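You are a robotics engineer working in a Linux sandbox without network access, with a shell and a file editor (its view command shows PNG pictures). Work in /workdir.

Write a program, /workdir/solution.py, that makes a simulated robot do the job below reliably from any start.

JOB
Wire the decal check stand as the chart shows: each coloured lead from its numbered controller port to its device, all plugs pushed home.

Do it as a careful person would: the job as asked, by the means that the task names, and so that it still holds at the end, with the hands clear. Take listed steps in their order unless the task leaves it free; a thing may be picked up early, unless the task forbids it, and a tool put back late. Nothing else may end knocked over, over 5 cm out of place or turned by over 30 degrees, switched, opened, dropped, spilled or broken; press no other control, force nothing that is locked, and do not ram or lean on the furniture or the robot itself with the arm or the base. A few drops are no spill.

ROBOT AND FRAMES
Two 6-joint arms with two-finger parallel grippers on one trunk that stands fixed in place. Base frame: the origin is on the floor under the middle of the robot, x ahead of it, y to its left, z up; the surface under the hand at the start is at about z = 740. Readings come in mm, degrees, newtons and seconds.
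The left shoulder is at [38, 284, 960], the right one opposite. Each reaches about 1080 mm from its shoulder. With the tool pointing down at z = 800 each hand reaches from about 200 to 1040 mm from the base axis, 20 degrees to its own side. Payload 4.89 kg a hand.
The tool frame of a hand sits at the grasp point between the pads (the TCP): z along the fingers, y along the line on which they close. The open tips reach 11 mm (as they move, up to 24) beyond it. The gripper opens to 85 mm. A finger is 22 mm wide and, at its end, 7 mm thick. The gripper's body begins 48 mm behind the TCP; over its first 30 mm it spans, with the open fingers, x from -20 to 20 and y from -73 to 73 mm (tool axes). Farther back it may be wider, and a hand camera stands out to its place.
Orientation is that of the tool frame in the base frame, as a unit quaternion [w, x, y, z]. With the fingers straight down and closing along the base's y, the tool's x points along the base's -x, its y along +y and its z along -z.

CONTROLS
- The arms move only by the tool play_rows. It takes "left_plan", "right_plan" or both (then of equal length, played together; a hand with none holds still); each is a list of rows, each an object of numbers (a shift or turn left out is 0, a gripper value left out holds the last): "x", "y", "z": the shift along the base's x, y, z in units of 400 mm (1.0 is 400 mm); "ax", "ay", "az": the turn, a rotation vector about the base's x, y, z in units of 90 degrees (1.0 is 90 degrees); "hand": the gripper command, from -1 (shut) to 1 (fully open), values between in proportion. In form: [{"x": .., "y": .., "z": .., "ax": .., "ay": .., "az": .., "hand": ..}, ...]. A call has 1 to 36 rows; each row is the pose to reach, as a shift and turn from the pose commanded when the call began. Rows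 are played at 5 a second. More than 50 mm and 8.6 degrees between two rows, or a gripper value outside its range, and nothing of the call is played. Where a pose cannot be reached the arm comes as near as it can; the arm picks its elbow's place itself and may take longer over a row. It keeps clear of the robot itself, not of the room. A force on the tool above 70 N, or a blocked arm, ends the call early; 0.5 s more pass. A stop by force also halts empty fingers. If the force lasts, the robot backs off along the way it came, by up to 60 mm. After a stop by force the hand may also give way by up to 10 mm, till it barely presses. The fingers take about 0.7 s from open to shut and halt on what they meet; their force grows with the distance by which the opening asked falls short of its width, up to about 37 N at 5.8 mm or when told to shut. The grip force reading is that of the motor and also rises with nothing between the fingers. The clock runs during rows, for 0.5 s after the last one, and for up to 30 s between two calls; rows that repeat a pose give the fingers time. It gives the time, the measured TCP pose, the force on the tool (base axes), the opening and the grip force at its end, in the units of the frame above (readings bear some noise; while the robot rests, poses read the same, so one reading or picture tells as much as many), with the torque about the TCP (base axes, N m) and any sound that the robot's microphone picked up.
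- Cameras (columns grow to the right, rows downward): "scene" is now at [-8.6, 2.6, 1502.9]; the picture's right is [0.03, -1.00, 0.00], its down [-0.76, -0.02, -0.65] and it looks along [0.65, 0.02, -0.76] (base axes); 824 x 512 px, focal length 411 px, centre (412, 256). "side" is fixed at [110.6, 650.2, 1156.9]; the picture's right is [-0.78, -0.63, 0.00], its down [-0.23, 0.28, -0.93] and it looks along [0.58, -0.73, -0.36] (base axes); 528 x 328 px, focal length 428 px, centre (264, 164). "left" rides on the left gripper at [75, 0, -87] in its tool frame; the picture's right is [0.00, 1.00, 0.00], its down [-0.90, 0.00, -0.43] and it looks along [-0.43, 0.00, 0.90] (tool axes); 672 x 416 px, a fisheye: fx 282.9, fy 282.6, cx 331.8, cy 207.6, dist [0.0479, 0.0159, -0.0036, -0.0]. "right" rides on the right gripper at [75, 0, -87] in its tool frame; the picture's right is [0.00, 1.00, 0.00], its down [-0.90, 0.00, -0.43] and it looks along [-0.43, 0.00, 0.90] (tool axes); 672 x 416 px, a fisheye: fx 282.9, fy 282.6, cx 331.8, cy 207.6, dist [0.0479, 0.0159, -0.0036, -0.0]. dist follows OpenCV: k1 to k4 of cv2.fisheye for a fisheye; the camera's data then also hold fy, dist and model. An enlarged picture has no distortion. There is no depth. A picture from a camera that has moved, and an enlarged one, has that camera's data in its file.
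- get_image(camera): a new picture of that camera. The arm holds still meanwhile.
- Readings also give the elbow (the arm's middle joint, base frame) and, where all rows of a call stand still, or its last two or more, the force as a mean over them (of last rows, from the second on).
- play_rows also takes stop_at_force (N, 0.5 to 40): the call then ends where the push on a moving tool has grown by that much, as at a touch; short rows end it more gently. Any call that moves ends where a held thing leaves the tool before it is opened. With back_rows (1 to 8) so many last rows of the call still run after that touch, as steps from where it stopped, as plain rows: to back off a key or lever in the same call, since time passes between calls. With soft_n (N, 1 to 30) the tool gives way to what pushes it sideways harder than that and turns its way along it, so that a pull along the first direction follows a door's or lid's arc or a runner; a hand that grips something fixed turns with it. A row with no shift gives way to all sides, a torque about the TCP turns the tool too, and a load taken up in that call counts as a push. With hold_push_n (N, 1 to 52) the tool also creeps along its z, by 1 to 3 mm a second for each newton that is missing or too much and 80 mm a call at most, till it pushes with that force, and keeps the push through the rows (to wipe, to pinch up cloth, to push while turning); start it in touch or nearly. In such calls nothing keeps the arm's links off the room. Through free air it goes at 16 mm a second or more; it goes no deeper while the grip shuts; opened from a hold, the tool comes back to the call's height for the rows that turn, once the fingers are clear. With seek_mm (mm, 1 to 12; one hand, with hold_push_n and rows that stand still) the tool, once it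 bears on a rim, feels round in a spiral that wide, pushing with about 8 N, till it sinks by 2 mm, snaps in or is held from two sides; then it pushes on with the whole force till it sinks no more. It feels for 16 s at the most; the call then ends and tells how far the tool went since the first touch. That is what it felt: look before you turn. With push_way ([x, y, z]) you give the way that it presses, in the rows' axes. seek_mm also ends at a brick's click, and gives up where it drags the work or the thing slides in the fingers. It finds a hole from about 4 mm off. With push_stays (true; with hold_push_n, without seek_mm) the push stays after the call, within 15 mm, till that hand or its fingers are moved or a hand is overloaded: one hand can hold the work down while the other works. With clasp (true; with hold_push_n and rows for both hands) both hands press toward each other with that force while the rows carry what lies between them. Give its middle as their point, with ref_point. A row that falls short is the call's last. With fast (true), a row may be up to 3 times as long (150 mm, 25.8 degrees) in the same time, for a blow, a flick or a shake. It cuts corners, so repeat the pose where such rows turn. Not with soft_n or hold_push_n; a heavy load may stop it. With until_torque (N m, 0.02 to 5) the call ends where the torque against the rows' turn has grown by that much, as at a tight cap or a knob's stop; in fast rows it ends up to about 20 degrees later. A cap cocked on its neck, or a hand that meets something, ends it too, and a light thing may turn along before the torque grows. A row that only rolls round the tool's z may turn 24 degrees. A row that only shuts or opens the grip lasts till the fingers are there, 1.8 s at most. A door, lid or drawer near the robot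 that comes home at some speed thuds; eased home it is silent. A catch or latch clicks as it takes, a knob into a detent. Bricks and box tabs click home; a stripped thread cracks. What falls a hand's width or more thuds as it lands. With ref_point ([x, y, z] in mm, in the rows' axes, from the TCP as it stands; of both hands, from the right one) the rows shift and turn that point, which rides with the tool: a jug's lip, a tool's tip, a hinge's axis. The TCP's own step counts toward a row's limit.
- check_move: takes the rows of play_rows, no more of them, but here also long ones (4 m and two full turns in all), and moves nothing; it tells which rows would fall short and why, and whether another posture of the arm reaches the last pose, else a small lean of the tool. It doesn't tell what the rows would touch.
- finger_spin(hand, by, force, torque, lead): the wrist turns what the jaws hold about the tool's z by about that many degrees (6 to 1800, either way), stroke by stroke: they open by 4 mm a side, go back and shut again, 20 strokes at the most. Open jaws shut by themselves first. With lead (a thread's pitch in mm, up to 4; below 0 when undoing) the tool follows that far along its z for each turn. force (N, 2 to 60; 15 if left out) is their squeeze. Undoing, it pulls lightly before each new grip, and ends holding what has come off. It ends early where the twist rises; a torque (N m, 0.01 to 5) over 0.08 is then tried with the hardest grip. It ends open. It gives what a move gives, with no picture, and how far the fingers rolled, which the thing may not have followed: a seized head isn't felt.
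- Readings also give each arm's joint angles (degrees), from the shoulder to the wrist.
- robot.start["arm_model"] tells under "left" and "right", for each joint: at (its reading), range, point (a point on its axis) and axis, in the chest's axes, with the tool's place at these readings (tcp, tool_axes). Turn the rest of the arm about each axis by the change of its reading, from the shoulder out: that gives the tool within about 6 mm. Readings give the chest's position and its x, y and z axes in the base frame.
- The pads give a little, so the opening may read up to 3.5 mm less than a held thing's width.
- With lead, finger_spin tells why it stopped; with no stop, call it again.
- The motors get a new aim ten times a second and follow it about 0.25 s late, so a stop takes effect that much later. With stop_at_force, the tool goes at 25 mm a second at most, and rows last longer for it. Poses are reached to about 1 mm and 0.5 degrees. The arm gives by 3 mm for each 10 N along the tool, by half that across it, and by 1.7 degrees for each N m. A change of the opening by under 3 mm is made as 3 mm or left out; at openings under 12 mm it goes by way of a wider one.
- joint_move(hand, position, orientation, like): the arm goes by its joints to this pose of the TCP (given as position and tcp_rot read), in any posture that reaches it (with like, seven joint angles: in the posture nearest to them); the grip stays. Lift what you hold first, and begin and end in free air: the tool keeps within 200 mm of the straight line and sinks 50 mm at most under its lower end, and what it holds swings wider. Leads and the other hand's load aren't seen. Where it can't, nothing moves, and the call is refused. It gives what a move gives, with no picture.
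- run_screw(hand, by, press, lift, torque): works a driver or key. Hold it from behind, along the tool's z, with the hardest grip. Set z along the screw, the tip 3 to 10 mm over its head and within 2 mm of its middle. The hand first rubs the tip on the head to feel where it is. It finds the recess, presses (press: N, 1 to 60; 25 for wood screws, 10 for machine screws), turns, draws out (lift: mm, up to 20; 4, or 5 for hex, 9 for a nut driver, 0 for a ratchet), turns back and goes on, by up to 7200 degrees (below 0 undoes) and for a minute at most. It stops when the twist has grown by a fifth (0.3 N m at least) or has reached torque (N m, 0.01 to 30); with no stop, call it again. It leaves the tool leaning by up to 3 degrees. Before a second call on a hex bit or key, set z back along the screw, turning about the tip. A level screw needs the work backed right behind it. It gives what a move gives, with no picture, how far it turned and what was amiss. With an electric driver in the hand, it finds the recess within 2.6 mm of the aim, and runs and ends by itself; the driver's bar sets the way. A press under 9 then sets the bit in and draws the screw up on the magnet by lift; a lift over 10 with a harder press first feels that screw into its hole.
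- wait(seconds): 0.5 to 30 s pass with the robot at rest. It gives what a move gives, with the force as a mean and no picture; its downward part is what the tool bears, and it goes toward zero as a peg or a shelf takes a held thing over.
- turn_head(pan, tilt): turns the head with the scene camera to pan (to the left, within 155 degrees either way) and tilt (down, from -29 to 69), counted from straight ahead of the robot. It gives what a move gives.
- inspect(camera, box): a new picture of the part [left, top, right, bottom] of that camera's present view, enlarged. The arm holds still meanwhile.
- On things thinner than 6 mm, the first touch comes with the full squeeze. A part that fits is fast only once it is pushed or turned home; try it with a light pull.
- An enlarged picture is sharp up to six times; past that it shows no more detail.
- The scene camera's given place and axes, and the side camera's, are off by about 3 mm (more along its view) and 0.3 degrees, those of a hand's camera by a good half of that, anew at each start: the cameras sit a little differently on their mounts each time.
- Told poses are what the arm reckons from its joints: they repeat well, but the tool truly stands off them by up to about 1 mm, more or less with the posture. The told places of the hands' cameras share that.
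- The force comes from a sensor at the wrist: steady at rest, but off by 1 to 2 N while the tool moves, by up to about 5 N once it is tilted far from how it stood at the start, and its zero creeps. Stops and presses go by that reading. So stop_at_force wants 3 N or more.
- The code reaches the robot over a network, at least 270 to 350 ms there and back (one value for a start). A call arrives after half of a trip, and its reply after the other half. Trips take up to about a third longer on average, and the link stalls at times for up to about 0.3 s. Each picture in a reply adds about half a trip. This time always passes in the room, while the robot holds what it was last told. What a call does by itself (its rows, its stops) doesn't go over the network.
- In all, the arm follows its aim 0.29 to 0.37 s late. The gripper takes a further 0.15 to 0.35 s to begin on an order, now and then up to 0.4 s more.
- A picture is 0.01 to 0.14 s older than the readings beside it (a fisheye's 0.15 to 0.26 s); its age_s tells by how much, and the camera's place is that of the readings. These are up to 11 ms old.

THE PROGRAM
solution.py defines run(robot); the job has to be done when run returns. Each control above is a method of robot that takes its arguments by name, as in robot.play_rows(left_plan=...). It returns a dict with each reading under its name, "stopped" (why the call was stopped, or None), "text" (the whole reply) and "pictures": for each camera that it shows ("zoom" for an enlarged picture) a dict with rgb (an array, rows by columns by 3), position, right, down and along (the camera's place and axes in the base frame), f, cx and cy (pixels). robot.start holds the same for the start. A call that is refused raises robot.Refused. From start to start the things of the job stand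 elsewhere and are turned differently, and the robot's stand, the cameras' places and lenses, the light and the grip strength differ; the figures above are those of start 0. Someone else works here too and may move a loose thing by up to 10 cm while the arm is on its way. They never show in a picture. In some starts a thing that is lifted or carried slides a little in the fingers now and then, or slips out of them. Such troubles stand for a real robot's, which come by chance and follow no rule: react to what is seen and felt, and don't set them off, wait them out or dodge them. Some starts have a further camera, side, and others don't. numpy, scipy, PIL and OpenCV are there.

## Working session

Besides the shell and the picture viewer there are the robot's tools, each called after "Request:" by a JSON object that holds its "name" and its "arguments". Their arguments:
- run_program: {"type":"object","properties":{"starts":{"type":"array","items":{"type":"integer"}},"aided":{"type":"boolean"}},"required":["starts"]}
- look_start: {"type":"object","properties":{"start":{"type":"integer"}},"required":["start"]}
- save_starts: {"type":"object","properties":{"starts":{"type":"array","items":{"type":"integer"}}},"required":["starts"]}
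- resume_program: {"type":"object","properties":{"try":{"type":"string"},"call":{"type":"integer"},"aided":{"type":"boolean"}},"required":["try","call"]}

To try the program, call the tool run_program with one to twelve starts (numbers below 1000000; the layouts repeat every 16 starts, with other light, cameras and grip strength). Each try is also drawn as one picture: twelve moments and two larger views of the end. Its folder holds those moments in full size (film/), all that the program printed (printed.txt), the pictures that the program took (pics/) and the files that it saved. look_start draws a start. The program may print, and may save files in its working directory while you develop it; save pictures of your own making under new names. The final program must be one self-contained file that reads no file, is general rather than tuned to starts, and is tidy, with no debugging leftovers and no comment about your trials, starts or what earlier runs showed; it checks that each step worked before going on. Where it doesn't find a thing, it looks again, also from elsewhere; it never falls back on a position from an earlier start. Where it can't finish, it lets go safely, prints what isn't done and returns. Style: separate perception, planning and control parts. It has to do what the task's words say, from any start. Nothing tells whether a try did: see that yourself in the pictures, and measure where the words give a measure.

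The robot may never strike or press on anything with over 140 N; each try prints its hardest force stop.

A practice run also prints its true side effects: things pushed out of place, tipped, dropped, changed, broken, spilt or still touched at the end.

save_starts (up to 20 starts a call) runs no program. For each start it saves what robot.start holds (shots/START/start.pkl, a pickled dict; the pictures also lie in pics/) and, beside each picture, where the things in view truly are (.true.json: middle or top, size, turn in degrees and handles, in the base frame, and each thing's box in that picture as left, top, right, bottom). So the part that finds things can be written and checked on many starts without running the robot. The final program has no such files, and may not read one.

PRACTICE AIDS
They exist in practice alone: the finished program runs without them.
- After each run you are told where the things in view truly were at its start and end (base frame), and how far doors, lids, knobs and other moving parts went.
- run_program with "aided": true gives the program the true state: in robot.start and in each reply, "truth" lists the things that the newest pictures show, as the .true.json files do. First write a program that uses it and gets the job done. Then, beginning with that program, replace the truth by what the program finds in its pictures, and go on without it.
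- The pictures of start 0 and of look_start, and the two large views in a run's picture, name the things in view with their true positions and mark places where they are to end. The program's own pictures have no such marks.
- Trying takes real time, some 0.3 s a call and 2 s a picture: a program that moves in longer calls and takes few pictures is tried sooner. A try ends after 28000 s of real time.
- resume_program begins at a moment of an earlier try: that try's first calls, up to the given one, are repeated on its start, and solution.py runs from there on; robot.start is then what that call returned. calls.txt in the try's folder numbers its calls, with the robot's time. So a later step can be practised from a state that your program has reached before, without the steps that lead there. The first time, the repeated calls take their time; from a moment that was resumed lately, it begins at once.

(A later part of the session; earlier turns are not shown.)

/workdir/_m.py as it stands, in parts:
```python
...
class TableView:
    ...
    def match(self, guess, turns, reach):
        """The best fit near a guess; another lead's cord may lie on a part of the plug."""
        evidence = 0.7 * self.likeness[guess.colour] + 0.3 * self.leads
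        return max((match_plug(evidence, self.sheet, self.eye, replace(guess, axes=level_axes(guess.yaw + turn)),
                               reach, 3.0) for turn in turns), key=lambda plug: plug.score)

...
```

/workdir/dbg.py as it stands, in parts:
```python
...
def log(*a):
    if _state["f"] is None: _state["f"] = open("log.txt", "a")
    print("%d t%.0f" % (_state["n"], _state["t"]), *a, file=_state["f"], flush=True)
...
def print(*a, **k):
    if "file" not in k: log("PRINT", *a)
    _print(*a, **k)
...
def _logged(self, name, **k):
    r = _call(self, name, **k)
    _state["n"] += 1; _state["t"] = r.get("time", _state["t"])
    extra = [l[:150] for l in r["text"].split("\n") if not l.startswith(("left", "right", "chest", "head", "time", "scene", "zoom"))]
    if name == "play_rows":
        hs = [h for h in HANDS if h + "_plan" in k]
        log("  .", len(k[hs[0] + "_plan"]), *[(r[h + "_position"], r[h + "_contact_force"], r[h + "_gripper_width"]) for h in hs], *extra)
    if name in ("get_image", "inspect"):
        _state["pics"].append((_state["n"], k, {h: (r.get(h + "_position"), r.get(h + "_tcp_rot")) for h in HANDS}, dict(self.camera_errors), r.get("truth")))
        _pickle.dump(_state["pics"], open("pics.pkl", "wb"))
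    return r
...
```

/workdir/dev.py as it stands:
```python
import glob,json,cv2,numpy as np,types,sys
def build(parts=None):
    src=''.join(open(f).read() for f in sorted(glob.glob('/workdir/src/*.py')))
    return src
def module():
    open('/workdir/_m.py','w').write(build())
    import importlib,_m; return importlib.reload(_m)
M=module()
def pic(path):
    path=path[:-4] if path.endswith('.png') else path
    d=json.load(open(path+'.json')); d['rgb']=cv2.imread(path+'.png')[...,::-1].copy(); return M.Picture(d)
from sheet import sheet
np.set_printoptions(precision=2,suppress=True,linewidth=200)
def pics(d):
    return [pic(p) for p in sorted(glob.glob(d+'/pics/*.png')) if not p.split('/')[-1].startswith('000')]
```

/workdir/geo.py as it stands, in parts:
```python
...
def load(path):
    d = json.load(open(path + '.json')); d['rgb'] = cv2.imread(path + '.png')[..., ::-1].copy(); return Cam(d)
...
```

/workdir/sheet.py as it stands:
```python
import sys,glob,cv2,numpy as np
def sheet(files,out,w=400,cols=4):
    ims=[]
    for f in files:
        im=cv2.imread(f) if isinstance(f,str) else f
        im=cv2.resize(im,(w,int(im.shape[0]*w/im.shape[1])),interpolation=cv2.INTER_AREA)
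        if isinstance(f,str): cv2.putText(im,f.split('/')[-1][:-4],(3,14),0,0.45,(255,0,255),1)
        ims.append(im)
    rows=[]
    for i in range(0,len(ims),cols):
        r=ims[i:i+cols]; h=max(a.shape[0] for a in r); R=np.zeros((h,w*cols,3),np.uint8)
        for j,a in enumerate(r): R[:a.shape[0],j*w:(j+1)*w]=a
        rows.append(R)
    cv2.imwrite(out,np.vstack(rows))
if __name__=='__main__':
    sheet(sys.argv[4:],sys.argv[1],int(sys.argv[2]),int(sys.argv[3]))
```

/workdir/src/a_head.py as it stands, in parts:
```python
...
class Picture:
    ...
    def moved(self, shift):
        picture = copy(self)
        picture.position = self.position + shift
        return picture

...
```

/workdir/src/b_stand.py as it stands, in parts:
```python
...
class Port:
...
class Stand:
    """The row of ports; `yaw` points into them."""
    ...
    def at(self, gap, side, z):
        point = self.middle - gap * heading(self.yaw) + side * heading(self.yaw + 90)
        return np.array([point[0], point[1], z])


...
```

```bash
cd /workdir; wc -l solution.py; grep -v " seat " runs/007_start0/log.txt | cut -c1-250 | tail -62
```

```text
1109 solution.py
1 t3   . 10 ([519.6, 560.2, 1120.0], [1.0, 0.4, -0.3], 85.1) ([520.1, -580.4, 1120.2], [0.2, 0.7, -0.2], 85.1)
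8 t11   . 15 ([690.9, 214.3, 857.6], [1.3, 1.1, 0.8], 85.1) ([690.5, -135.7, 856.8], [-0.2, 1.3, -1.3], 85.1)
11 t14   . 6 ([690.6, 4.4, 857.3], [0.9, 1.9, 0.1], 85.1) ([690.4, -345.9, 857.4], [0.2, 1.7, -1.8], 85.1)
13 t14 stand [785.  -70.2 769.3] 0.02 {'left': array([-0.3,  1.1,  1. ]), 'right': array([-2.9, -2.8,  2.5]), 'scene': array([-2.2, -4.3, -0.7])} [{'left': array([785.1,  30.1, 769. ]), 'right': array([785. ,  29.4, 769.6])}]
14 t21   . 17 ([519.9, 560.0, 1120.1], [0.7, -0.1, 0.0], 85.1) ([520.4, -579.8, 1119.9], [-0.3, 0.2, -0.6], 85.1)
15 t21 STEP green controller port 5 right [ 699.  -149.7  747. ] 18 0.66 {'red': 2, 'orange': 2, 'yellow': 2, 'green': 2, 'blue': 2, 'white': 2}
16 t26   . 15 ([697.6, -150.0, 855.4], [0.5, 0.5, 0.3], 85.1)
17 t26 close [-0.6 -0.3  0. ] 3 0.75
17 t26 grasp Grasp(ahead=-3.0, aside=0, height=1.5, opening=26.0, cost=0.0) [ 698.4 -150.1  747. ] 21
18 t30   . 7 ([694.6, -151.5, 785.1], [0.8, -0.4, 0.4], 25.5)
19 t32   . 8 ([695.0, -151.7, 765.3], [0.2, -0.1, 0.2], 25.5)
19 t32 down [-0.6  0.1  0.2]
20 t34   . 4 ([695.0, -151.7, 765.3], [0.1, 0.4, 0.2], 14.1)
20 t34 width 14.1 37.0
21 t37   . 9 ([744.7, -130.8, 787.9], [-0.5, 0.4, -0.4], 13.7)
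22 t37 held [-0.2  0.2  0. ] 0.36 -1.5 [-0.2  0.2  0.8]
23 t39   . 2 ([749.4, -131.2, 787.9], [-0.4, 0.7, -0.1], 13.7)
24 t44   . 8 ([767.3, -129.9, 788.8], [-2.6, 1.0, 0.4], 13.7) the right tool went since the first touch: [10.9, 0.3, 1.2] heard: snap stopped in row 8 (right hand): it sank and bears again, or is held from two sides; the commanded pose is now the mea
24 t44 push True 0.5
25 t44 held [-0.2  0.2  0. ] 0.26 -1.5 [-0.2  0.2  0.8]
26 t47   . 4 ([767.3, -130.0, 788.8], [0.0, 0.3, -0.1], 24.1)
27 t49   . 5 ([761.6, -129.3, 833.2], [0.5, -0.4, -0.9], 24.4)
28 t53   . 17 ([520.3, -579.7, 1119.9], [0.4, 0.4, -0.1], 24.1)
29 t53 STEP green device 5 from the left right [ 733.1 -194.7  747. ] 21 -0.01 {'red': 2, 'orange': 2, 'yellow': 2, 'green': 1, 'blue': 2, 'white': 2}
30 t58   . 14 ([732.0, -194.9, 855.7], [0.0, 0.2, 0.2], 85.1)
31 t58 close [-0.3 -1.2  0. ] 0 0.74
31 t58 grasp Grasp(ahead=-3.0, aside=0, height=1.5, opening=26.0, cost=0.0) [ 732.8 -195.9  747. ] 21
32 t62   . 7 ([729.6, -197.3, 785.4], [0.4, 0.7, 0.5], 26.3)
33 t64   . 8 ([729.2, -197.3, 765.4], [-0.1, 0.4, -0.1], 26.3)
33 t64 down [-0.4 -0.1  0.1]
34 t67   . 4 ([729.3, -197.3, 765.3], [-0.2, 0.0, -0.1], 14.1)
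34 t67 width 14.1 36.4
35 t71   . 15 ([744.9, -360.8, 787.2], [-0.2, 0.8, -0.2], 13.7)
36 t71 held [-0.5  0.5  0. ] 0.3 -3.0 [-0.4  0.5  1.5]
37 t73   . 2 ([749.0, -361.3, 787.2], [0.0, 1.1, -0.4], 13.7)
38 t78   . 8 ([767.3, -360.5, 788.5], [-1.7, 1.2, -1.6], 13.7) the right tool went since the first touch: [11.1, 0.1, 1.7] heard: snap stopped in row 8 (right hand): it sank and bears again, or is held from two sides; the commanded pose is now the me
38 t78 push True 0.6
39 t78 held [-0.2  0.7  0. ] 0.24 -1.5 [-0.2  0.7  0.8]
40 t81   . 4 ([767.3, -360.4, 788.5], [-0.4, 0.2, -0.7], 24.1)
41 t83   . 5 ([761.4, -360.6, 832.6], [0.1, 0.6, -0.2], 24.1)
42 t86   . 13 ([520.5, -579.7, 1119.1], [-0.2, 1.0, -0.1], 24.1)
43 t86 STEP white device 2 from the left left [701.6 308.4 747. ] -24 0.73 {'red': 2, 'orange': 2, 'yellow': 2, 'blue': 2, 'white': 2}
44 t91   . 11 ([700.7, 308.6, 856.4], [0.8, 0.3, 0.3], 85.1)
45 t91 close [-2.8  0.1  0. ] -3 0.62
45 t91 grasp Grasp(ahead=-3.0, aside=0, height=1.5, opening=30.0, cost=0.0) [698.8 308.5 747. ] -27
46 t94   . 7 ([694.8, 310.3, 785.7], [0.6, 0.4, -0.2], 30.0)
47 t97   . 8 ([695.1, 310.3, 765.7], [1.2, 0.6, -0.1], 30.0)
47 t97 down [-0.   0.1 -0.2]
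48 t99   . 4 ([695.1, 310.3, 765.9], [1.0, 0.3, 0.6], 18.1)
48 t99 width 18.1 36.8
49 t102   . 11 ([748.9, 220.7, 788.2], [0.3, 0.0, 0.7], 18.1)
50 t102 held [13.7 -1.3 -0.7] 0.05 -22.5 [16.  -1.3  8.4]
51 t105   . 4 ([751.9, 220.4, 785.0], [-27.5, 0.0, -9.6], 18.1)
51 t105 PRINT Trying again: the left hand fell short of its goal.
52 t107   . 4 ([705.4, 221.8, 792.5], [0.9, 0.2, -0.3], 18.1)
```

View /workdir/runs/007_start2/film.png

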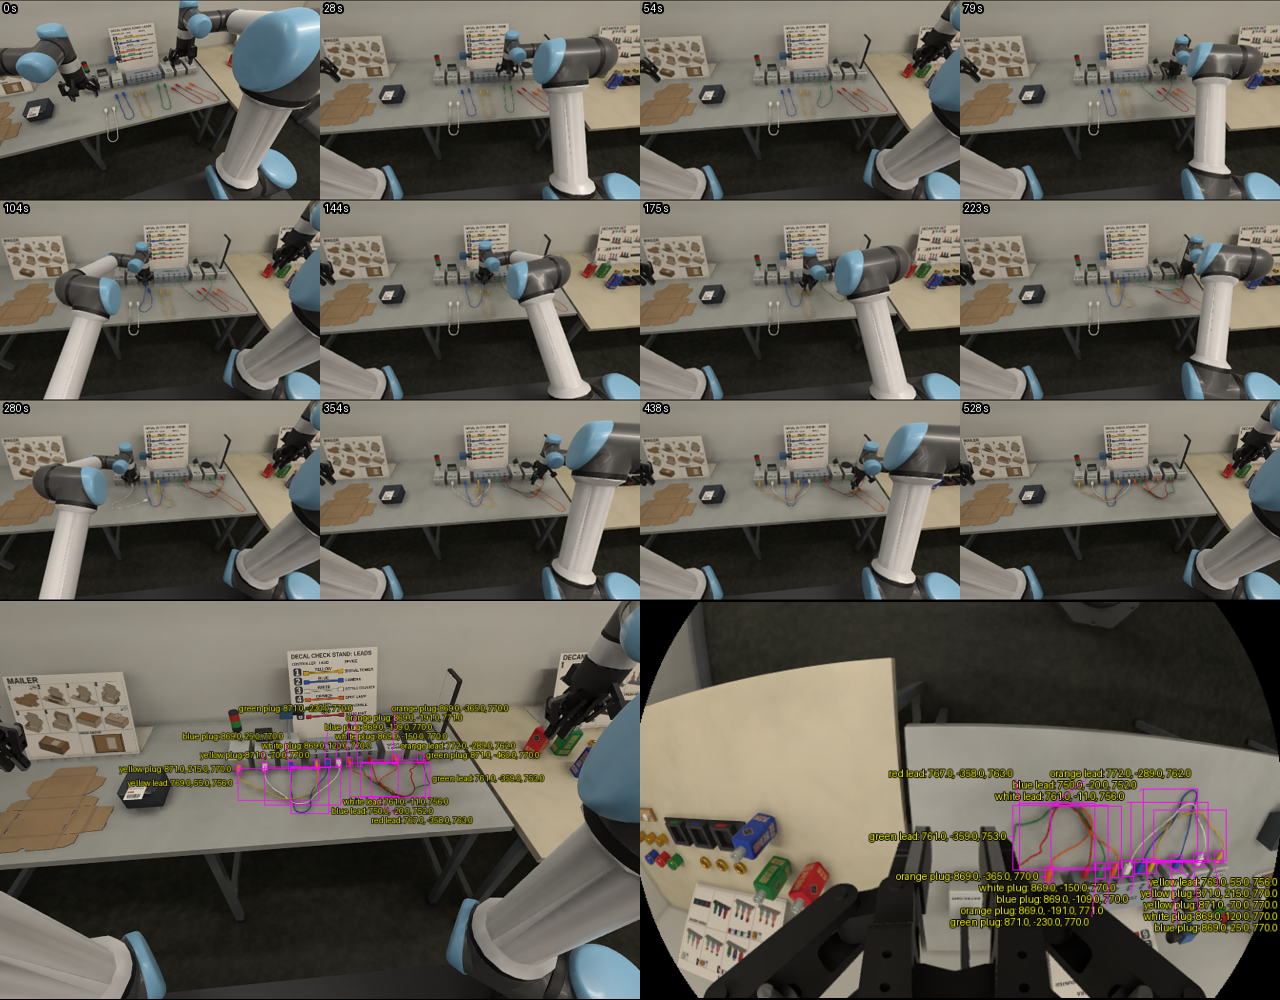

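```bash
cd /workdir && cat >> dev.py <<'E'
import pickle
class Run:
    def __init__(s,d):
        s.d=d if d.startswith('runs') else 'runs/'+d
        s.meta=pickle.load(open(s.d+'/pics.pkl','rb'))
        s.files=[p for p in sorted(glob.glob(s.d+'/pics/*.png')) if not p.split('/')[-1].startswith('000')]
        s.at={m[0]:i for i,m in enumerate(s.meta)}
        d=pickle.load(open(s.d+'/stand.pkl','rb'))
        ports=[M.Port(n,[k for k in M.KINDS if k.name==kn][0],pl,sb,c) for n,kn,pl,sb,c in d['ports']]
        s.stand=M.Stand(d['middle'],d['yaw'],ports[:6],ports[6:])
    def file(s,n): return s.files[s.at[n]]
    def frame(s,n):
        m=s.meta[s.at[n]]; p,q=m[2][m[1]['camera']]; return np.array(p),M.Rotation.from_quat(np.roll(q,-1))
    def truth(s,n): return s.meta[s.at[n]][4]
    def pic(s,n):
        m=s.meta[s.at[n]]; P=pic(s.file(n)); c=m[1]['camera']; e=m[3][c]
        return P.moved(e if c=='scene' else s.frame(n)[1].apply(e))
    def crop(s,n,box=None):
        im=cv2.imread(s.file(n)); m=s.meta[s.at[n]][1]
        if box: im=im[box[1]:box[3],box[0]:box[2]]
        elif m['camera']!='scene' and 'box' not in m: im=im[60:340,192:472]
        im=cv2.resize(im,None,fx=2,fy=2) if im.shape[1]<400 else im.copy()
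        cv2.putText(im,'%s:%d'%(s.d[9:],n),(3,22),0,0.8,(255,0,255),2); return im
E
cat > lg.sh <<'E'
grep -vE " seat |   \. " runs/$1/log.txt | sed -E 's/Grasp\(ahead=//; s/, aside=|, height=|, opening=|, cost=/ /g; s/([0-9]\.[0-9]{2})[0-9]+/\1/g; s/\{.*\}//; s/ from the left//; s/controller //; s/ +/ /g; s/Trying again: //' | awk '/STEP/{printf "\n"} {if(!/STEP/){$2=""}; printf "%s |",$0}' | cut -c1-${2:-400}; echo
E
bash lg.sh 007_start2; bash lg.sh 007_start13; bash lg.sh 007_start15
```

```text
13  stand [ 885.5 -170.6 769.3] -0.09 ] |
15 t22 STEP green port 5 right [ 816.3 -255.4 747. ] -9 0.54  |17  close [-1.6 0.6 0. ] 3 0.7 |17  grasp -3.0 0 1.5 26.0 0.0) [ 814.6 -254.8 747. ] -6 |19  down [-0.3 -0.2 -0. ] |20  width 13.9 21.6 |22  held [-0. 0.3 0. ] 0.37 -1.5 [0. 0.3 0.8] |24  push True 0.2 |25  held [-0.2 -0. 0. ] 0.21 -1.5 [-0.2 -0. 0.8] |
29 t54 STEP green device 5 right [ 810.2 -305.3 747. ] -6 0.11  |31  close [-1.2 -0.9 0. ] 0 0.72 |31  grasp -3.0 0 1.5 26.0 0.0) [ 809. -306.3 747. ] -6 |33  down [-0.2 -0.3 0.2] |34  width 13.9 22.0 |36  held [-0. 0. -0.] 0.34 -3.0 [0.1 0. 1.5] |38  push True 0.3 |39  held [-0. 0.2 0. ] 0.24 -1.5 [0. 0.2 0.8] |
43 t87 STEP blue device 3 left [796.8 50.3 747. ] 9 0.68  |45  close [-0.1 0.3 0. ] 0 0.81 |45  grasp -3.0 0 1.5 30.0 0.0) [796.6 50.6 747. ] 9 |47  down [ 0.3 0.1 -0.2] |48  width 18.0 21.8 |50  held [-1. -0.2 0.1] 0.4 -3.0 [-0.9 -0.2 1.3] |52  push True 1.1 |53  held [-0.7 0. 0. ] 0.36 -1.5 [-0.7 0. 0.7] |
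57 t126 STEP blue port 2 right [808.8 0. 747. ] 18 0.03  |59  close [-0.7 0.4 0. ] 0 0.85 |59  grasp -3.0 0 1.5 30.0 0.0) [808.1 0.5 747. ] 18 |61  down [-0.5 -0.1 0.3] |62  width 18.0 21.8 |64  held [-1. 0.5 0.1] 0.41 -4.5 [-0.8 0.5 1.9] |66  push True -0.2 |67  held [-0.5 -0. 0. ] 0.29 -4.5 [-0.3 -0. 1.9] |
71 t165 STEP yellow port 1 right [ 783.6 -128.4 747. ] 3 0.81  |73  close [-0.5 0.4 0. ] 0 0.89 |73  grasp -3.0 0 1.5 26.0 0.0) [ 783. -128. 747.] 3 |75  down [-0. -0.3 0.5] |76  width 13.9 21.8 |78  held [-0.2 0. 0. ] 0.36 -1.5 [-0.2 0. 0.8] |80  push True -0.2 |81  held [ 0.2 0. -0. ] 0.27 -0.0 [ 0.2 0. -0. ] |
85 t199 STEP red device 6 right [ 783.9 -394.4 747. ] 30 0.99  |87  close [-2.2 -0.1 0. ] 0 0.82 |87  grasp -3.0 0 1.5 26.0 0.0) [ 781.6 -394.5 747. ] 30 |89  down [-0.3 -0.2 0.6] |90  width 13.9 22.7 |92  held [ 0. -0. -0.] 0.37 -1.5 [ 0. -0. 0.6] |94  push True 0.7 |95  held [ 0.2 0.2 -0. ] 0.25 -1.5 [0.3 0.2 0.6] |
99 t231 STEP red port 6 right [ 763.9 -343.4 747. ] 36 0.27  |101  close [-2.6 -0.1 0. ] 0 0.83 |101  grasp -3.0 0 1.5 22.0 0.1) [ 761.2 -343.5 747. ] 36 |103  down [-0.7 -0.1 -1.1] |104  width 13.9 21.8 |106  held [-0.7 -0. 0. ] 0.36 -1.5 [-0.7 -0. 0.7] |108  push True 0.0 |109  held [-0.5 -0.2 0. ] 0.18 -1.5 [-0.5 -0.2 0.7] |
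113 t263 STEP white device 2 left [689. 128.7 747. ] 0 1.48  |115  close [-1. 0. 0.] 0 0.59 |115  grasp -3.0 0 1.5 30.0 0.0) [688. 128.7 747. ] 0 |117  down [-0.5 0.8 0.6] |118  width 18.0 21.5 |120  held [-0.5 0.2 0. ] 0.08 -3.0 [-0.4 0.2 1.3] |122  push True 0.1 |123  held [-1. -0. 0.1] 0.09 -1.5 [-1. -0. 0.7] |
127 t295 STEP white port 3 right [709.5 28.3 747. ] -72 0.81  |129  close [-0.9 0.3 0. ] 0 0.58 |129  grasp -3.0 0 1.5 30.0 0.0) [708.6 28.6 747. ] -72 |131  down [-0.5 -0.1 0.4] |132  width 18.0 21.7 |134  held [ 0.5 0.7 -0. ] 0.07 -1.5 [0.5 0.7 0.6] |136  push True 0.1 |137  held [ 0.5 0.3 -0. ] 0.08 -1.5 [0.5 0.3 0.6] |
141 t329 STEP yellow device 1 left [802.5 -66.1 747. ] -9 1.99  |143  close [ 0.5 -0.6 0. ] -3 0.74 |143  grasp -3.0 2.5 4.6 24.0 np.float64(1.58)) [803. -66.7 747. ] -12 |145  down [-0.9 -0.1 -5.9] |145  PRINT something lies in the fingers' way. |
149 t349 STEP orange port 4 right [ 746.1 -445.5 747. ] 36 2.79  |151  close [-2.9 -0.4 0. ] 0 0.66 |151  grasp -3.0 0 4.6 26.0 np.float64(6.48)) [ 743.2 -445.9 747. ] 36 |153  down [-0.9 -0.1 -7.5] |153  PRINT something lies in the fingers' way. |
157 t366 STEP yellow device 1 left [806.6 -61.3 747. ] -6 3.24  |159  close [-0.3 -0.4 0. ] -3 0.84 |159  grasp -3.0 2.5 4.6 24.0 np.float64(1.44)) [806.3 -61.8 747. ] -9 |161  down [ 0.5 0.7 -1.4] |162  width 13.6 22.3 |164  held [-2. -0.3 0.1] 0.29 -1.5 [-1.9 -0.3 0.9] |166  push True 0.2 |167  held [-1.5 -0.2 0.1] 0.22 3.0 [-1.5 -0.2 -1.4] |
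171 t402 STEP orange device 4 right [ 766.4 -500.9 747. ] 36 6.87  |173  close [-3.1 0.6 0. ] 0 0.6 |173  grasp -7.0 0 4.6 26.0 np.float64(6.95)) [ 763.3 -500.3 747. ] 36 |175  down [-0.3 0.5 -2. ] |176  width 3.6 22.1 |176  PRINT the fingers hold 3.6 mm, which is not the orange plug. |
182 t424 STEP orange port 4 right [ 751.3 -441.9 747. ] 33 8.53  |184  close [-3.3 0.2 0. ] 3 0.64 |184  grasp -3.0 0 4.6 26.0 np.float64(6.56)) [ 747.9 -441.6 747. ] 36 |186  down [ 0.9 -0.1 -5.5] |186  PRINT something lies in the fingers' way. |
190 t441 STEP orange device 4 right [ 772.9 -507.9 747. ] 33 9.06  |192  close [-3.1 0.1 0. ] 0 0.76 |192  grasp -3.0 0 4.6 26.0 np.float64(1.73)) [ 769.8 -507.9 747. ] 33 |194  down [-0.2 -0.2 -0.7] |195  width 5.3 21.5 |195  PRINT the fingers hold 5.3 mm, which is not the orange plug. |
199 t460 STEP orange device 4 right [ 788.8 -534.9 747. ] 15 3.97  |201  close [-3.5 -0.4 0. ] 0 0.83 |201  grasp -3.0 0 1.5 26.0 0.0) [ 785.3 -535.3 747. ] 15 |203  down [-0.7 0.5 -1.4] |204  width 13.9 21.7 |206  held [ 1.7 -0. -0.1] 0.41 -1.5 [ 1.8 -0. 0.5] |208  push True -0.0 |209  held [ 1.7 -0. -0.1] 0.25 -1.5 [ 1.8 -0. 0.5] |
213 t492 STEP orange port 4 right [ 811.3 -395.9 747. ] 27 9.78  |215  close [ 4.8 -1.4 0. ] -36 0.39 |217  close [-0.2 0.2 0. ] 0 0.6 |217  grasp -3.0 0 4.6 26.0 np.float64(7.05)) [ 816. -397.1 747. ] -9 |219  down [-0.3 -0.4 0.4] |220  width 13.9 21.8 |222  held [ 0.5 -0. -0. ] 0.31 -1.5 [ 0.5 -0. 0.6] |224  push True -0.1 |225  held [ 0.5 0. -0. ] 0.2 0.0 [ 0.5 0. -0. ] |229  PRINT All leads ar

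13  stand [ 835.4 -170.3 768.7] 0.03 ] |
15 t22 STEP green port 5 right [ 764.4 -209.1 747. ] 18 0.55  |17  close [-1. -0.4 0. ] 0 0.69 |17  grasp -3.0 0 1.5 26.0 0.0) [ 763.4 -209.5 747. ] 18 |19  down [-0.4 0.4 -0. ] |20  width 14.0 28.8 |22  held [-0.7 -0. 0. ] 0.37 -1.5 [-0.7 -0. 0.8] |24  push True 0.8 |25  held [-0.2 0.3 0. ] 0.25 -1.5 [-0.2 0.3 0.8] |
29 t53 STEP green device 5 right [ 784.4 -256.5 747. ] 21 0.08  |31  close [-1.3 -1.4 0. ] 0 0.65 |31  grasp -3.0 0 1.5 26.0 0.0) [ 783.1 -257.9 747. ] 21 |33  down [-0.5 -0.6 0.4] |34  width 14.0 28.5 |36  held [-0.2 0.5 0. ] 0.37 -3.0 [-0.1 0.5 1.5] |38  push True 0.6 |39  held [ 0.2 0.3 -0. ] 0.32 -1.5 [0.3 0.3 0.7] |
43 t87 STEP orange device 4 right [ 758.9 -497.7 747. ] 27 0.77  |45  close [-1.7 -2.2 0. ] 0 0.85 |45  grasp -3.0 0 1.5 26.0 0.0) [ 757.2 -499.9 747. ] 27 |47  down [-0.2 0.1 0.2] |48  width 14.0 28.1 |50  held [ 0.5 0.3 -0. ] 0.46 -3.0 [0.6 0.3 1.2] |52  push True -0.2 |53  held [ 0.7 -0. -0. ] 0.39 -1.5 [ 0.8 -0. 0.6] |
57 t118 STEP orange port 4 right [ 793.2 -423.2 747. ] -24 0.11  |59  close [-1.6 -2. 0. ] 0 0.88 |59  grasp -3.0 0 1.5 26.0 0.0) [ 791.6 -425.2 747. ] -24 |61  down [-0.1 0. 0.2] |62  width 14.0 28.8 |64  held [-0.5 -0.3 0. ] 0.35 -1.5 [-0.5 -0.3 0.7] |66  push True 1.1 |67  held [ 0.7 0. -0. ] 0.28 0.0 [ 0.7 0. -0. ] |
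71 t152 STEP yellow port 1 right [ 723.9 -148.3 747. ] -27 0.9  |73  close [-0.7 -0.1 0. ] 0 0.88 |73  grasp -3.0 0 1.5 26.0 0.0) [ 723.2 -148.4 747. ] -27 |75  down [-0.6 -0.4 0.6] |76  width 14.0 29.0 |78  held [ 0.5 -0.3 -0. ] 0.45 -1.5 [ 0.5 -0.3 0.7] |80  push True 0.1 |81  held [ 1. 0.2 -0.1] 0.37 -1.5 [1. 0.2 0.7] |
85 t185 STEP yellow device 1 left [ 749.2 -105.8 747. ] -30 0.56  |87  close [-0.9 0.5 0. ] 0 0.89 |87  grasp -3.0 0 1.5 26.0 0.0) [ 748.4 -105.3 747. ] -30 |89  down [-0.2 -0.3 -0.3] |90  width 14.0 28.8 |92  held [-1.2 0. 0.1] 0.27 -3.0 [-1.1 0. 1.6] |94  push True 0.5 |95  held [-0.5 -0.3 0. ] 0.25 -0.0 [-0.5 -0.3 0. ] |
99 t221 STEP blue device 3 left [812.3 75.7 747. ] -3 0.27  |101  close [-0.1 0.3 0. ] -3 0.82 |101  grasp -3.0 0 4.6 30.0 np.float64(1.23)) [812.2 76.1 747. ] -6 |103  down [0. 0.1 0.3] |104  width 18.0 28.3 |106  held [-0.5 -0.3 0. ] 0.33 -4.5 [-0.3 -0.3 1.9] |108  push False -4.7 |109  held [-0. -0.3 -0. ] 0.33 -9.0 [ 0.5 -0.3 3.7] |111  held [ 0.5 0. -0. ] 0.34 -9.0 [1. 0. 3.7] |113  push Fals
121 t294 STEP red device 6 right [ 741.4 -362.3 747. ] 6 1.01  |123  close [-2.5 -1.6 0. ] 0 0.77 |123  grasp -3.0 0 1.5 26.0 0.0) [ 738.9 -363.9 747. ] 6 |125  down [ 0.3 -0.8 0.5] |126  width 14.0 29.3 |128  held [ 0.2 -0. -0. ] 0.38 -1.5 [ 0.3 -0. 0.6] |130  push True 0.2 |131  held [ 0.5 0.2 -0. ] 0.35 0.0 [ 0.5 0.2 -0. ] |
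135 t326 STEP red port 6 right [ 778.3 -272.5 747. ] 39 -0.26  |137  close [-1.5 -0.7 0. ] 0 0.82 |137  grasp -3.0 2.5 1.5 24.0 0.15) [ 776.7 -273.2 747. ] 39 |139  down [-0.1 0.7 0.3] |140  width 13.6 28.9 |142  held [-0.2 -0.3 0. ] 0.39 -3.0 [-0.2 -0.3 1.3] |144  push True 0.0 |145  held [-0.2 -0. 0. ] 0.35 -1.5 [-0.2 -0. 0.6] |
149 t356 STEP white device 2 left [678.4 140.9 747. ] 12 1.18  |151  close [0.1 1.8 0. ] 0 0.64 |151  grasp -3.0 0 1.5 30.0 0.0) [678.6 142.7 747. ] 12 |153  down [ 0.3 0.1 -0.2] |154  width 18.0 28.5 |156  held [ 0. -0.8 -0. ] 0.09 -4.5 [ 0.2 -0.8 1.9] |158  push True -0.0 |159  held [-0.5 -0.2 0. ] 0.09 -0.0 [-0.5 -0.2 0. ] |
163 t388 STEP white port 3 right [707.9 95.8 747. ] 21 1.88  |165  close [-8.6 0.7 0. ] 3 0.6 |165  grasp -3.0 0 1.5 30.0 0.0) [699.4 96.5 747. ] 24 |167  down [-0.4 -0.5 0.1] |168  width 18.0 28.7 |170  held [-0.2 0.3 0. ] 0.11 -4.5 [-0.1 0.3 1.9] |172  push True -0.1 |173  held [-0.2 0.5 0. ] 0.08 0.0 [-0.2 0.5 0. ] |
177 t424 STEP blue device 3 left [705.8 16.9 747. ] -123 2.47  |179  close [-4. 2.1 0. ] 6 0.79 |179  grasp -3.0 0 1.5 30.0 0.0) [701.9 18.9 747. ] -117 |181  down [-0.2 0.5 0.4] |182  width 18.0 28.7 |184  held [-2.7 -0.2 0.1] 0.33 -7.5 [-2.4 -0.2 3.3] |186  push True 1.2 |187  held [-2.7 0.3 0.1] 0.33 -7.5 [-2.4 0.3 3.3] |
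191 t463 STEP blue port 2 right [798.2 7.6 747. ] -24 1.18  |193  close [-0.5 0.7 0. ] 0 0.69 |193  grasp -7.0 -2.5 4.6 28.0 np.float64(6.90)) [797.7 8.2 747. ] -24 |195  down [-0.3 -0.7 -8.4] |195  PRINT something lies in the fingers' way. |
199 t483 STEP blue port 2 right [809.6 25.2 747. ] -18 8.51  |201  close [-1.9 -0.6 0. ] 3 0.67 |201  grasp 1.0 2.5 4.6 28.0 np.float64(6.98)) [807.8 24.6 747. ] -15 |203  down [ 0.6 0.2 -8.7] |203  PRINT something lies in the fingers' way. |
207 t503 STEP blue port 2 right [809.7 25.4 747. ] -18 10.03  |209  close [-2. -1.1 0. ] 3 0.66 |209  grasp 1.0 2.5 4.6 28.0 np.float64(6.98)) [807.7 24.3 747. ] -15 |211  down [-0.4 0.2 -8.8] |211  PRINT something lies in the fingers' way. |
215 t522 STEP blue port 2 right [810.6 25.1 747. ] -18 11.37  |217  close [-2.4 -0.5 0. ] 3 0.68 |217  grasp 1.0 2.5 4.6 28.0 np.float64(6.99)) [808.3 24.6 747. ] -15 |219  down [-0. -0.4 -9.1] |219  PRINT something lies in the fingers' way. |
223 t542 STEP blue port 2 right [810.6 25.1 747. ] -18 12.82  |225  close [-3. -0.8 0. ] 3 0.69 |225  grasp 1.0 2.5 4.6 28.0 np.float64(7.01)) [807.7 24.3 747. ] -15 |227  down [ 0.4 0. -8.7] |227  PRINT something lies in the fingers' way. |
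231 t562 STEP blue port 2 right [810.7 25.4 747. ] -18 14.37  |233  close [-2.5 -0.9 0. ] 3 0.69 |233  grasp 1.0 2.5 4.6 28.0 np.float64(6.93)) [808.2 24.4 747. ] -15 |235  down [-0.3 0.2 -8.6] |235  PRINT something lies in the fingers' way. |
239 t582 STEP blue port 2 right [808.3 23.7 747. ] 0 15.33  |241  close [-0.2 1.7 0. ] -15 0.67 |241  grasp 1.0 2.5 4.6 28.0 np.float64(6.99)) [808.1 25.5 747. ] -15 |243  down [-0.1 0.5 -8.9] |243  PRINT something lies in the fingers' way. |
247 t601 STEP blue port 2 right [809.3 23.7 747. ] 0 16.62  |249  close [-1.5 1. 0. ] -18 0.66 |249  grasp 1.0 2.5 4.6 28.0 np.float64(7.10)) [807.8 24.7 747. ] -18 |251  down [-0.2 -0.4 -8.7] |251  PRINT something lies in the fingers' way. |255  PRINT Not done: blue at port 2 |

13  stand [ 584.9 -119.5 769.5] -0.03 ] |
15 t21 STEP red port 6 right [ 551.5 -248.5 747. ] -33 0.29  |17  close [-0.7 -0.9 0. ] 0 0.82 |17  grasp -3.0 0 1.5 22.0 0.1) [ 550.8 -249.4 747. ] -33 |19  down [-0. -0.2 0.4] |20  width 14.0 36.8 |22  held [-0. -0.3 0. ] 0.32 -1.5 [ 0. -0.3 0.6] |24  push True -0.1 |25  held [-0. 0. 0.] 0.24 -1.5 [0. 0. 0.6] |
29 t54 STEP red device 6 right [ 524. -289.4 747. ] -33 0.17  |31  close [ 0.2 -1.5 0. ] 0 0.86 |31  grasp -3.0 0 1.5 26.0 0.0) [ 524.2 -290.9 747. ] -33 |33  down [-0.8 -0. 0.5] |34  width 13.6 37.1 |36  held [0. 0.3 0. ] 0.32 -1.5 [0. 0.3 0.6] |38  push True 0.0 |39  held [ 0. -0.5 -0. ] 0.26 -1.5 [ 0. -0.5 0.6] |
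43 t86 STEP yellow port 1 right [484.3 -55.5 747. ] -27 0.78  |45  close [ 0.2 -1.8 0. ] 0 0.89 |45  grasp -3.0 0 1.5 26.0 0.0) [484.5 -57.3 747. ] -27 |47  down [-0.3 -0. 0.9] |48  width 13.6 36.9 |50  held [ 0.2 -0.5 -0. ] 0.24 -1.5 [ 0.3 -0.5 0.7] |52  push True -0.2 |53  held [-0. -0.3 0. ] 0.33 -1.5 [ 0. -0.3 0.8] |
57 t120 STEP green port 5 right [ 462.7 -144.9 747. ] 9 0.93  |59  close [ 0.7 -1.8 0. ] 0 0.73 |59  grasp -3.0 0 1.5 26.0 0.0) [ 463.4 -146.8 747. ] 9 |61  down [-0.8 0.1 0.5] |62  width 13.6 36.7 |64  held [-0.5 -0.3 0. ] 0.3 -1.5 [-0.4 -0.3 0.8] |66  push True 0.5 |67  held [-0. -0.5 -0. ] 0.27 -1.5 [ 0. -0.5 0.8] |
71 t152 STEP white device 2 left [450. 209. 747.] 18 1.03  |73  close [-2.3 -1.3 0. ] 0 0.3 |73  grasp -3.0 0 1.5 30.0 0.0) [447.8 207.7 747. ] 18 |75  down [0.1 0. 0.1] |76  width 18.0 37.1 |78  held [-1.7 0.5 0.1] 0.13 -1.5 [-1.7 0.5 0.7] |80  push True -0.8 |81  held [-2. 0.5 0.1] 0.1 -1.5 [-2. 0.5 0.7] |
85 t188 STEP white port 3 right [468. 158. 747.] 24 0.59  |87  PRINT the white plug is not where it was. |
```

```bash
cd /workdir && python3 - <<'E'
from dev import *
a,b,c,z=Run('007_start2'),Run('007_start13'),Run('007_start15'),Run('007_start0')
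sheet([a.crop(143),a.crop(151),a.crop(173),a.crop(192),a.crop(217),b.crop(101),b.crop(106),b.crop(109),b.crop(193),c.crop(73),c.crop(87),z.crop(50),a.crop(120),b.crop(156),c.crop(78)],'v/a.png',380,5)
E
grep -E "^(10[4-9]|11[0-9]) " runs/007_start13/log.txt | cut -c1-250
```

```text
104 t234   . 4 ([807.9, 76.4, 768.4], [0.4, 0.0, 0.6], 18.0)
104 t234 width 18.0 28.3
105 t237   . 10 ([799.3, 25.0, 789.4], [-0.2, 0.5, 0.2], 18.0)
106 t237 held [-0.5 -0.3  0. ] 0.33 -4.5 [-0.3 -0.3  1.9]
107 t239   . 2 ([802.4, 24.8, 789.7], [-1.0, 0.3, 0.2], 18.0)
108 t257   . 8 ([810.0, 25.4, 791.3], [-2.8, -4.0, -10.6], 18.0) the left tool went since the first touch: [3.1, 0.2, 2.1]
108 t257 push False -4.7
109 t257 held [-0.  -0.3 -0. ] 0.33 -9.0 [ 0.5 -0.3  3.7]
110 t260   . 4 ([800.3, 26.5, 797.5], [-0.2, 0.0, -0.6], 18.0)
111 t260 held [ 0.5  0.  -0. ] 0.34 -9.0 [1.  0.  3.7]
112 t262   . 2 ([803.3, 25.1, 795.5], [-3.0, -0.5, 0.6], 18.0)
113 t279   . 8 ([807.3, 25.0, 786.5], [-10.8, 3.6, 1.4], 18.0) the left tool went since the first touch: [4.0, -0.2, -9.2]
113 t279 push False -6.8
114 t279 held [-0.2  0.   0. ] 0.34 -4.5 [-0.1  0.   1.9]
115 t282   . 4 ([799.4, 24.3, 786.8], [-0.1, 0.5, -0.2], 18.0)
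115 t282 PRINT Trying again: the blue plug didn't go into device 3 from the left.
116 t284   . 4 ([745.4, 24.1, 787.0], [1.0, 0.2, 0.1], 18.0)
117 t286   . 7 ([745.4, 24.2, 768.6], [0.5, 0.2, 1.2], 18.0) stopped in row 7 (left hand): the force on the tool changed by as much as was asked; the commanded pose now lies on the row's line, as far along as th
118 t288   . 4 ([745.4, 24.4, 768.6], [0.0, 0.4, 1.0], 28.0)
119 t290   . 5 ([739.5, 24.0, 812.8], [1.0, -1.2, -1.7], 28.0)
```

View /workdir/v/a.png

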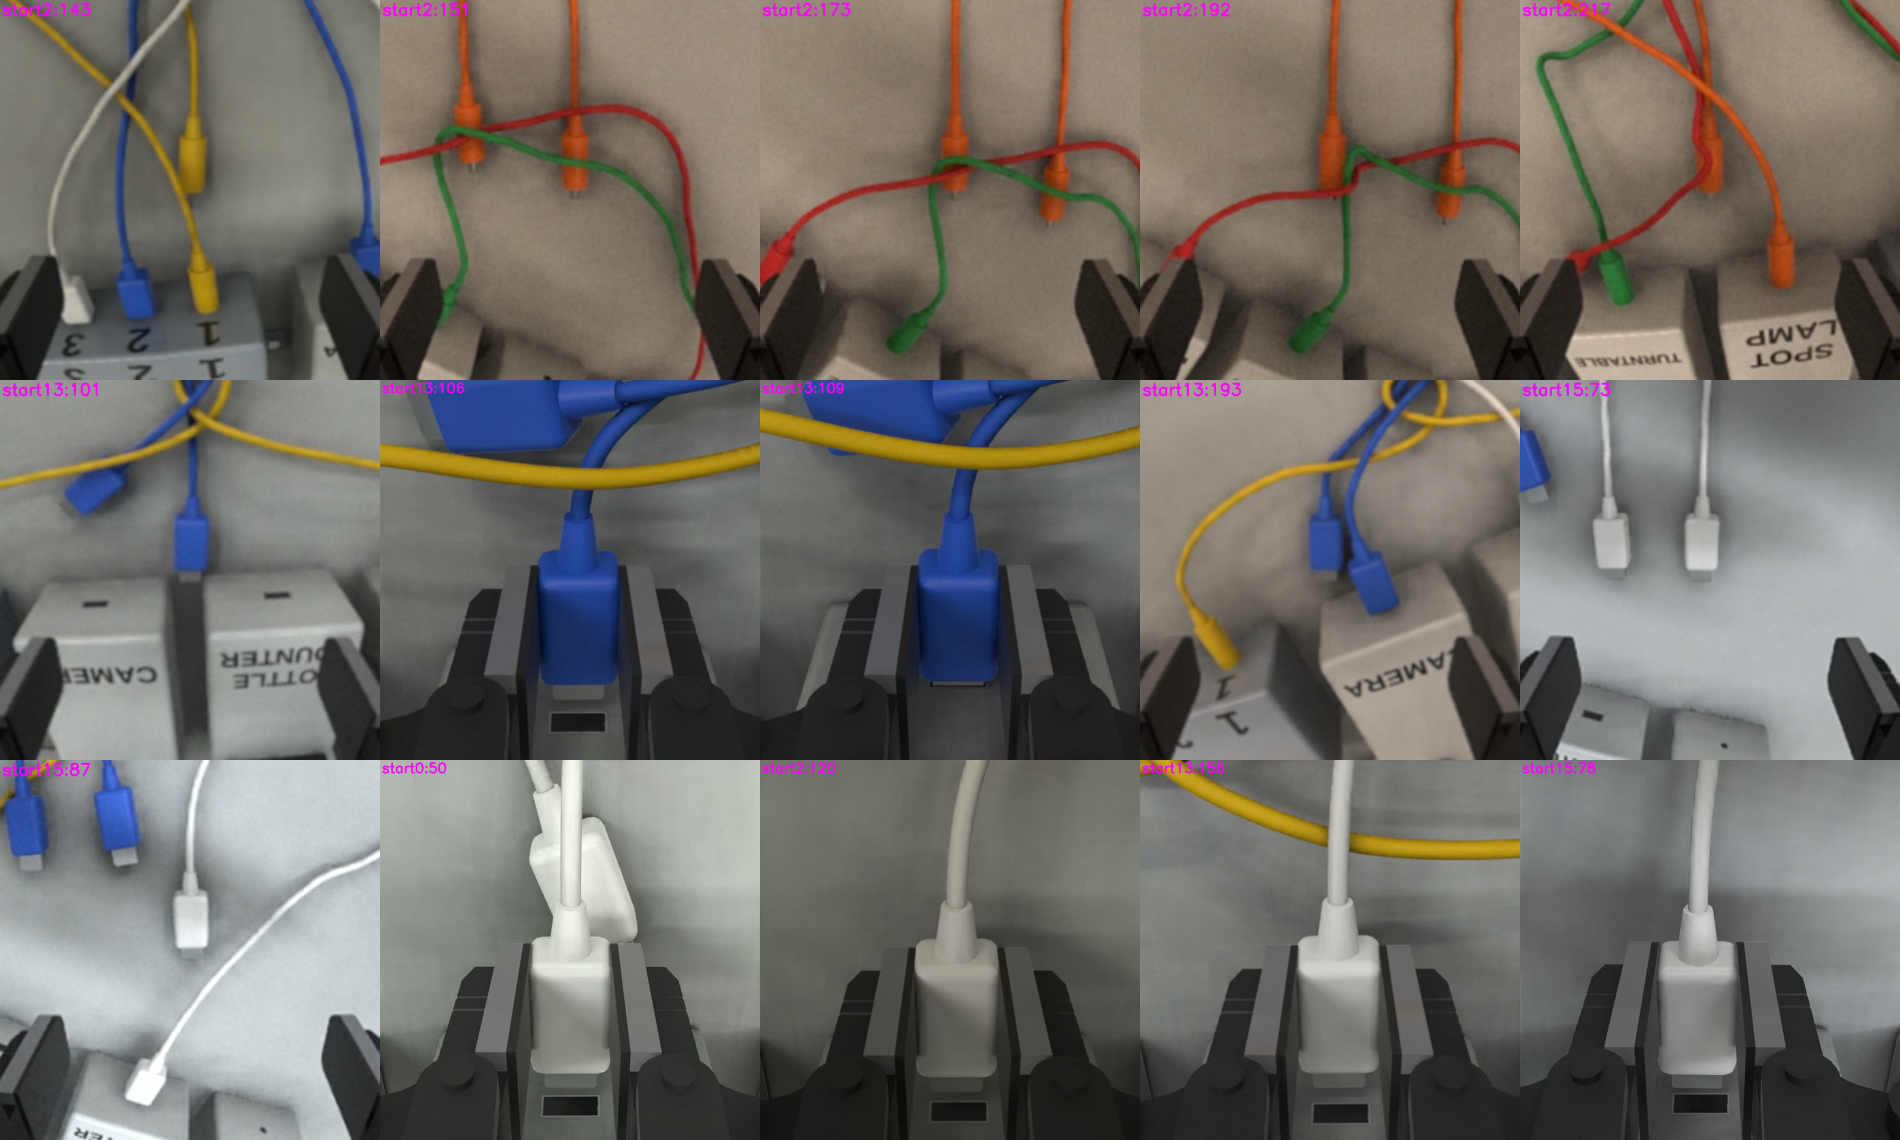

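```bash
cd /workdir && for s in 2 13 15; do grep " seat " runs/007_start$s/log.txt | python3 -c "
import sys,re,collections
D=collections.defaultdict(list)
for l in sys.stdin:
    m=re.match(r'\d+ t\d+ seat (\w+) (.*) (True|False) (\S+) \[(.*)\]',l); D[(m[1],m[2][:17],m[3])].append((float(m[4]),*map(float,m[5].split())))
print('loose max',sorted([(max(v)[:2],k[0]) for k,v in D.items() if k[2]=='False'])[-3:])
print(' '.join('%s %.2f-%.2f x%.0f..%.0f;'%(k[0][0],min(v)[0],max(v)[0],min(a[1] for a in v),max(a[1] for a in v)) for k,v in D.items() if k[2]=='True'))
"; done; python3 - <<'E'
from dev import *
for d in ('007_start2','007_start13'):
    r=Run(d)
    for m in r.meta:
        if m[1]['camera']!='scene' and 'box' in m[1] and m[4]:
            p,R=r.frame(m[0]); T=[t for t in m[4] if 'plug' in t['name'] and np.linalg.norm(np.array(t['centre'])-p-R.apply([-3,0,18.6]))<8]
            if T: print(m[0],T[0]['name'][0],T[0]['tilt'],round(T[0]['centre'][2]-p[2],1),end=' | ')
    print()
E
```

```text
loose max [((0.0, 8.0), 'green'), ((0.0, 8.0), 'orange'), ((0.0, 8.0), 'yellow')]
g 0.66-0.72 x1..2; g 0.48-0.70 x0..1; b 0.77-0.79 x1..1; b 0.65-0.77 x1..2; y 0.74-0.76 x-1..-0; r 0.00-0.76 x0..2; r 0.75-0.80 x1..2; w 0.67-0.70 x1..1; w 0.82-0.88 x2..2; y 0.70-0.71 x1..1; o 0.73-0.78 x1..2; o 0.70-0.70 x1..1;
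loose max [((0.0, 8.0), 'red'), ((0.0, 8.0), 'white'), ((0.0, 8.0), 'yellow')]
g 0.56-0.62 x1..1; g 0.51-0.58 x-0..1; o 0.72-0.78 x1..1; o 0.78-0.82 x-0..1; y 0.69-0.79 x-0..1; y 0.69-0.74 x-0..1; r 0.63-0.65 x1..1; r 0.74-0.75 x1..1; w 0.70-0.75 x1..1; w 0.82-0.85 x2..2; b 0.06-0.71 x-8..1;
loose max [((0.0, -6.0), 'red'), ((0.0, 5.0), 'yellow'), ((0.0, 8.0), 'orange')]
r 0.75-0.75 x1..1; r 0.69-0.70 x1..1; y 0.77-0.77 x1..1; g 0.65-0.65 x1..2; w 0.50-0.50 x0..0;Traceback (most recent call last):
  File "<stdin>", line 6, in <module>
  File "/workdir/dev.py", line 28, in frame
    m=s.meta[s.at[n]]; p,q=m[2][m[1]['camera']]; return np.array(p),M.Rotation.from_quat(np.roll(q,-1))
                                                                    ~~~~~~~~~~~~~~~~~~~~^^^^^^^^^^^^^^^
  File "scipy/spatial/transform/_rotation.pyx", line 1012, in scipy.spatial.transform._rotation.Rotation.from_quat
  File "scipy/spatial/transform/_rotation.pyx", line 850, in scipy.spatial.transform._rotation.Rotation.__init__
ValueError: Expected `quat` to have shape (4,) or (N, 4), got ().
```

```bash
cd /workdir && sed -i 's/(r.get(h + "_position"), r.get(h + "_tcp_rot"))/(self.readings[h + "_position"], self.readings[h + "_tcp_rot"])/' dbg.py; grep " seat red device" runs/007_start2/log.txt | awk '{printf "%s:%s ",$1,$11}'; echo; grep -n "pop" runs/007_start*/log.txt | cut -c1-220; python3 - <<'E'
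from dev import *
r=Run('007_start2'); b=Run('007_start13')
sheet([r.crop(n,[400,130,824,380]) for n in (171,182,213,229)]+[b.crop(n,[100,130,524,380]) for n in (71,85,99,191)],'v/a.png',480,4)
for d in (r,b):
    for m in d.meta:
        if m[1]['camera']!='scene' and 'box' in m[1] and m[4]:
            P=pic(d.file(m[0])); T=[t for t in m[4] if 'plug' in t['name'] and np.linalg.norm(np.array(t['centre'])-P.position-[82,0,-101])<12]
            if T: print(m[0],T[0]['name'][0],T[0]['tilt'],T[0]['centre'][2],end=' | ')
    print()
E
```

```text
15:0.0 29:0.0 43:0.0 57:0.0 71:0.0 85:0.0 99:0.75 113:0.72 127:0.73 141:0.72 149:0.73 157:0.71 171:0.7 182:0.58 190:0.59 199:0.76 213:0.0 229:0.0 
runs/007_start13/log.txt:393:195 t474   . 8 ([789.4, 10.0, 777.0], [-0.2, -0.9, 0.0], 28.4) heard: pop stopped in row 6 (right hand): the force on the tool changed by as much as was asked; the commanded pose now lies on 
runs/007_start2/log.txt:448:205 t476   . 16 ([848.9, -365.4, 788.5], [-0.7, 0.0, 0.9], 13.9) heard: pop
22 g 91 769.0 | 25 g 90 770.0 | 36 g 90 769.0 | 39 g 90 770.0 | 50 b 90 769.0 | 53 b 89 770.0 | 64 b 90 769.0 | 67 b 89 770.0 | 78 y 90 769.0 | 81 y 89 770.0 | 120 w 90 769.0 | 123 w 90 770.0 | 134 w 90 769.0 | 137 w 89 770.0 | 164 y 90 771.0 | 206 o 91 769.0 | 209 o 88 771.0 | 222 o 90 769.0 | 225 o 88 771.0 | 
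22 g 90 769.0 | 25 g 90 770.0 | 36 g 91 769.0 | 39 g 90 770.0 | 50 o 90 769.0 | 53 o 90 770.0 | 64 o 90 769.0 | 67 o 90 770.0 | 78 y 90 769.0 | 81 y 90 770.0 | 92 y 90 769.0 | 95 y 90 770.0 | 106 b 90 768.0 | 109 b 91 770.0 | 111 b 90 776.0 | 156 w 90 769.0 | 159 w 90 770.0 | 170 w 90 768.0 | 173 w 90 770.0 | 184 b 83 770.0 | 187 b 88 771.0 | 
```

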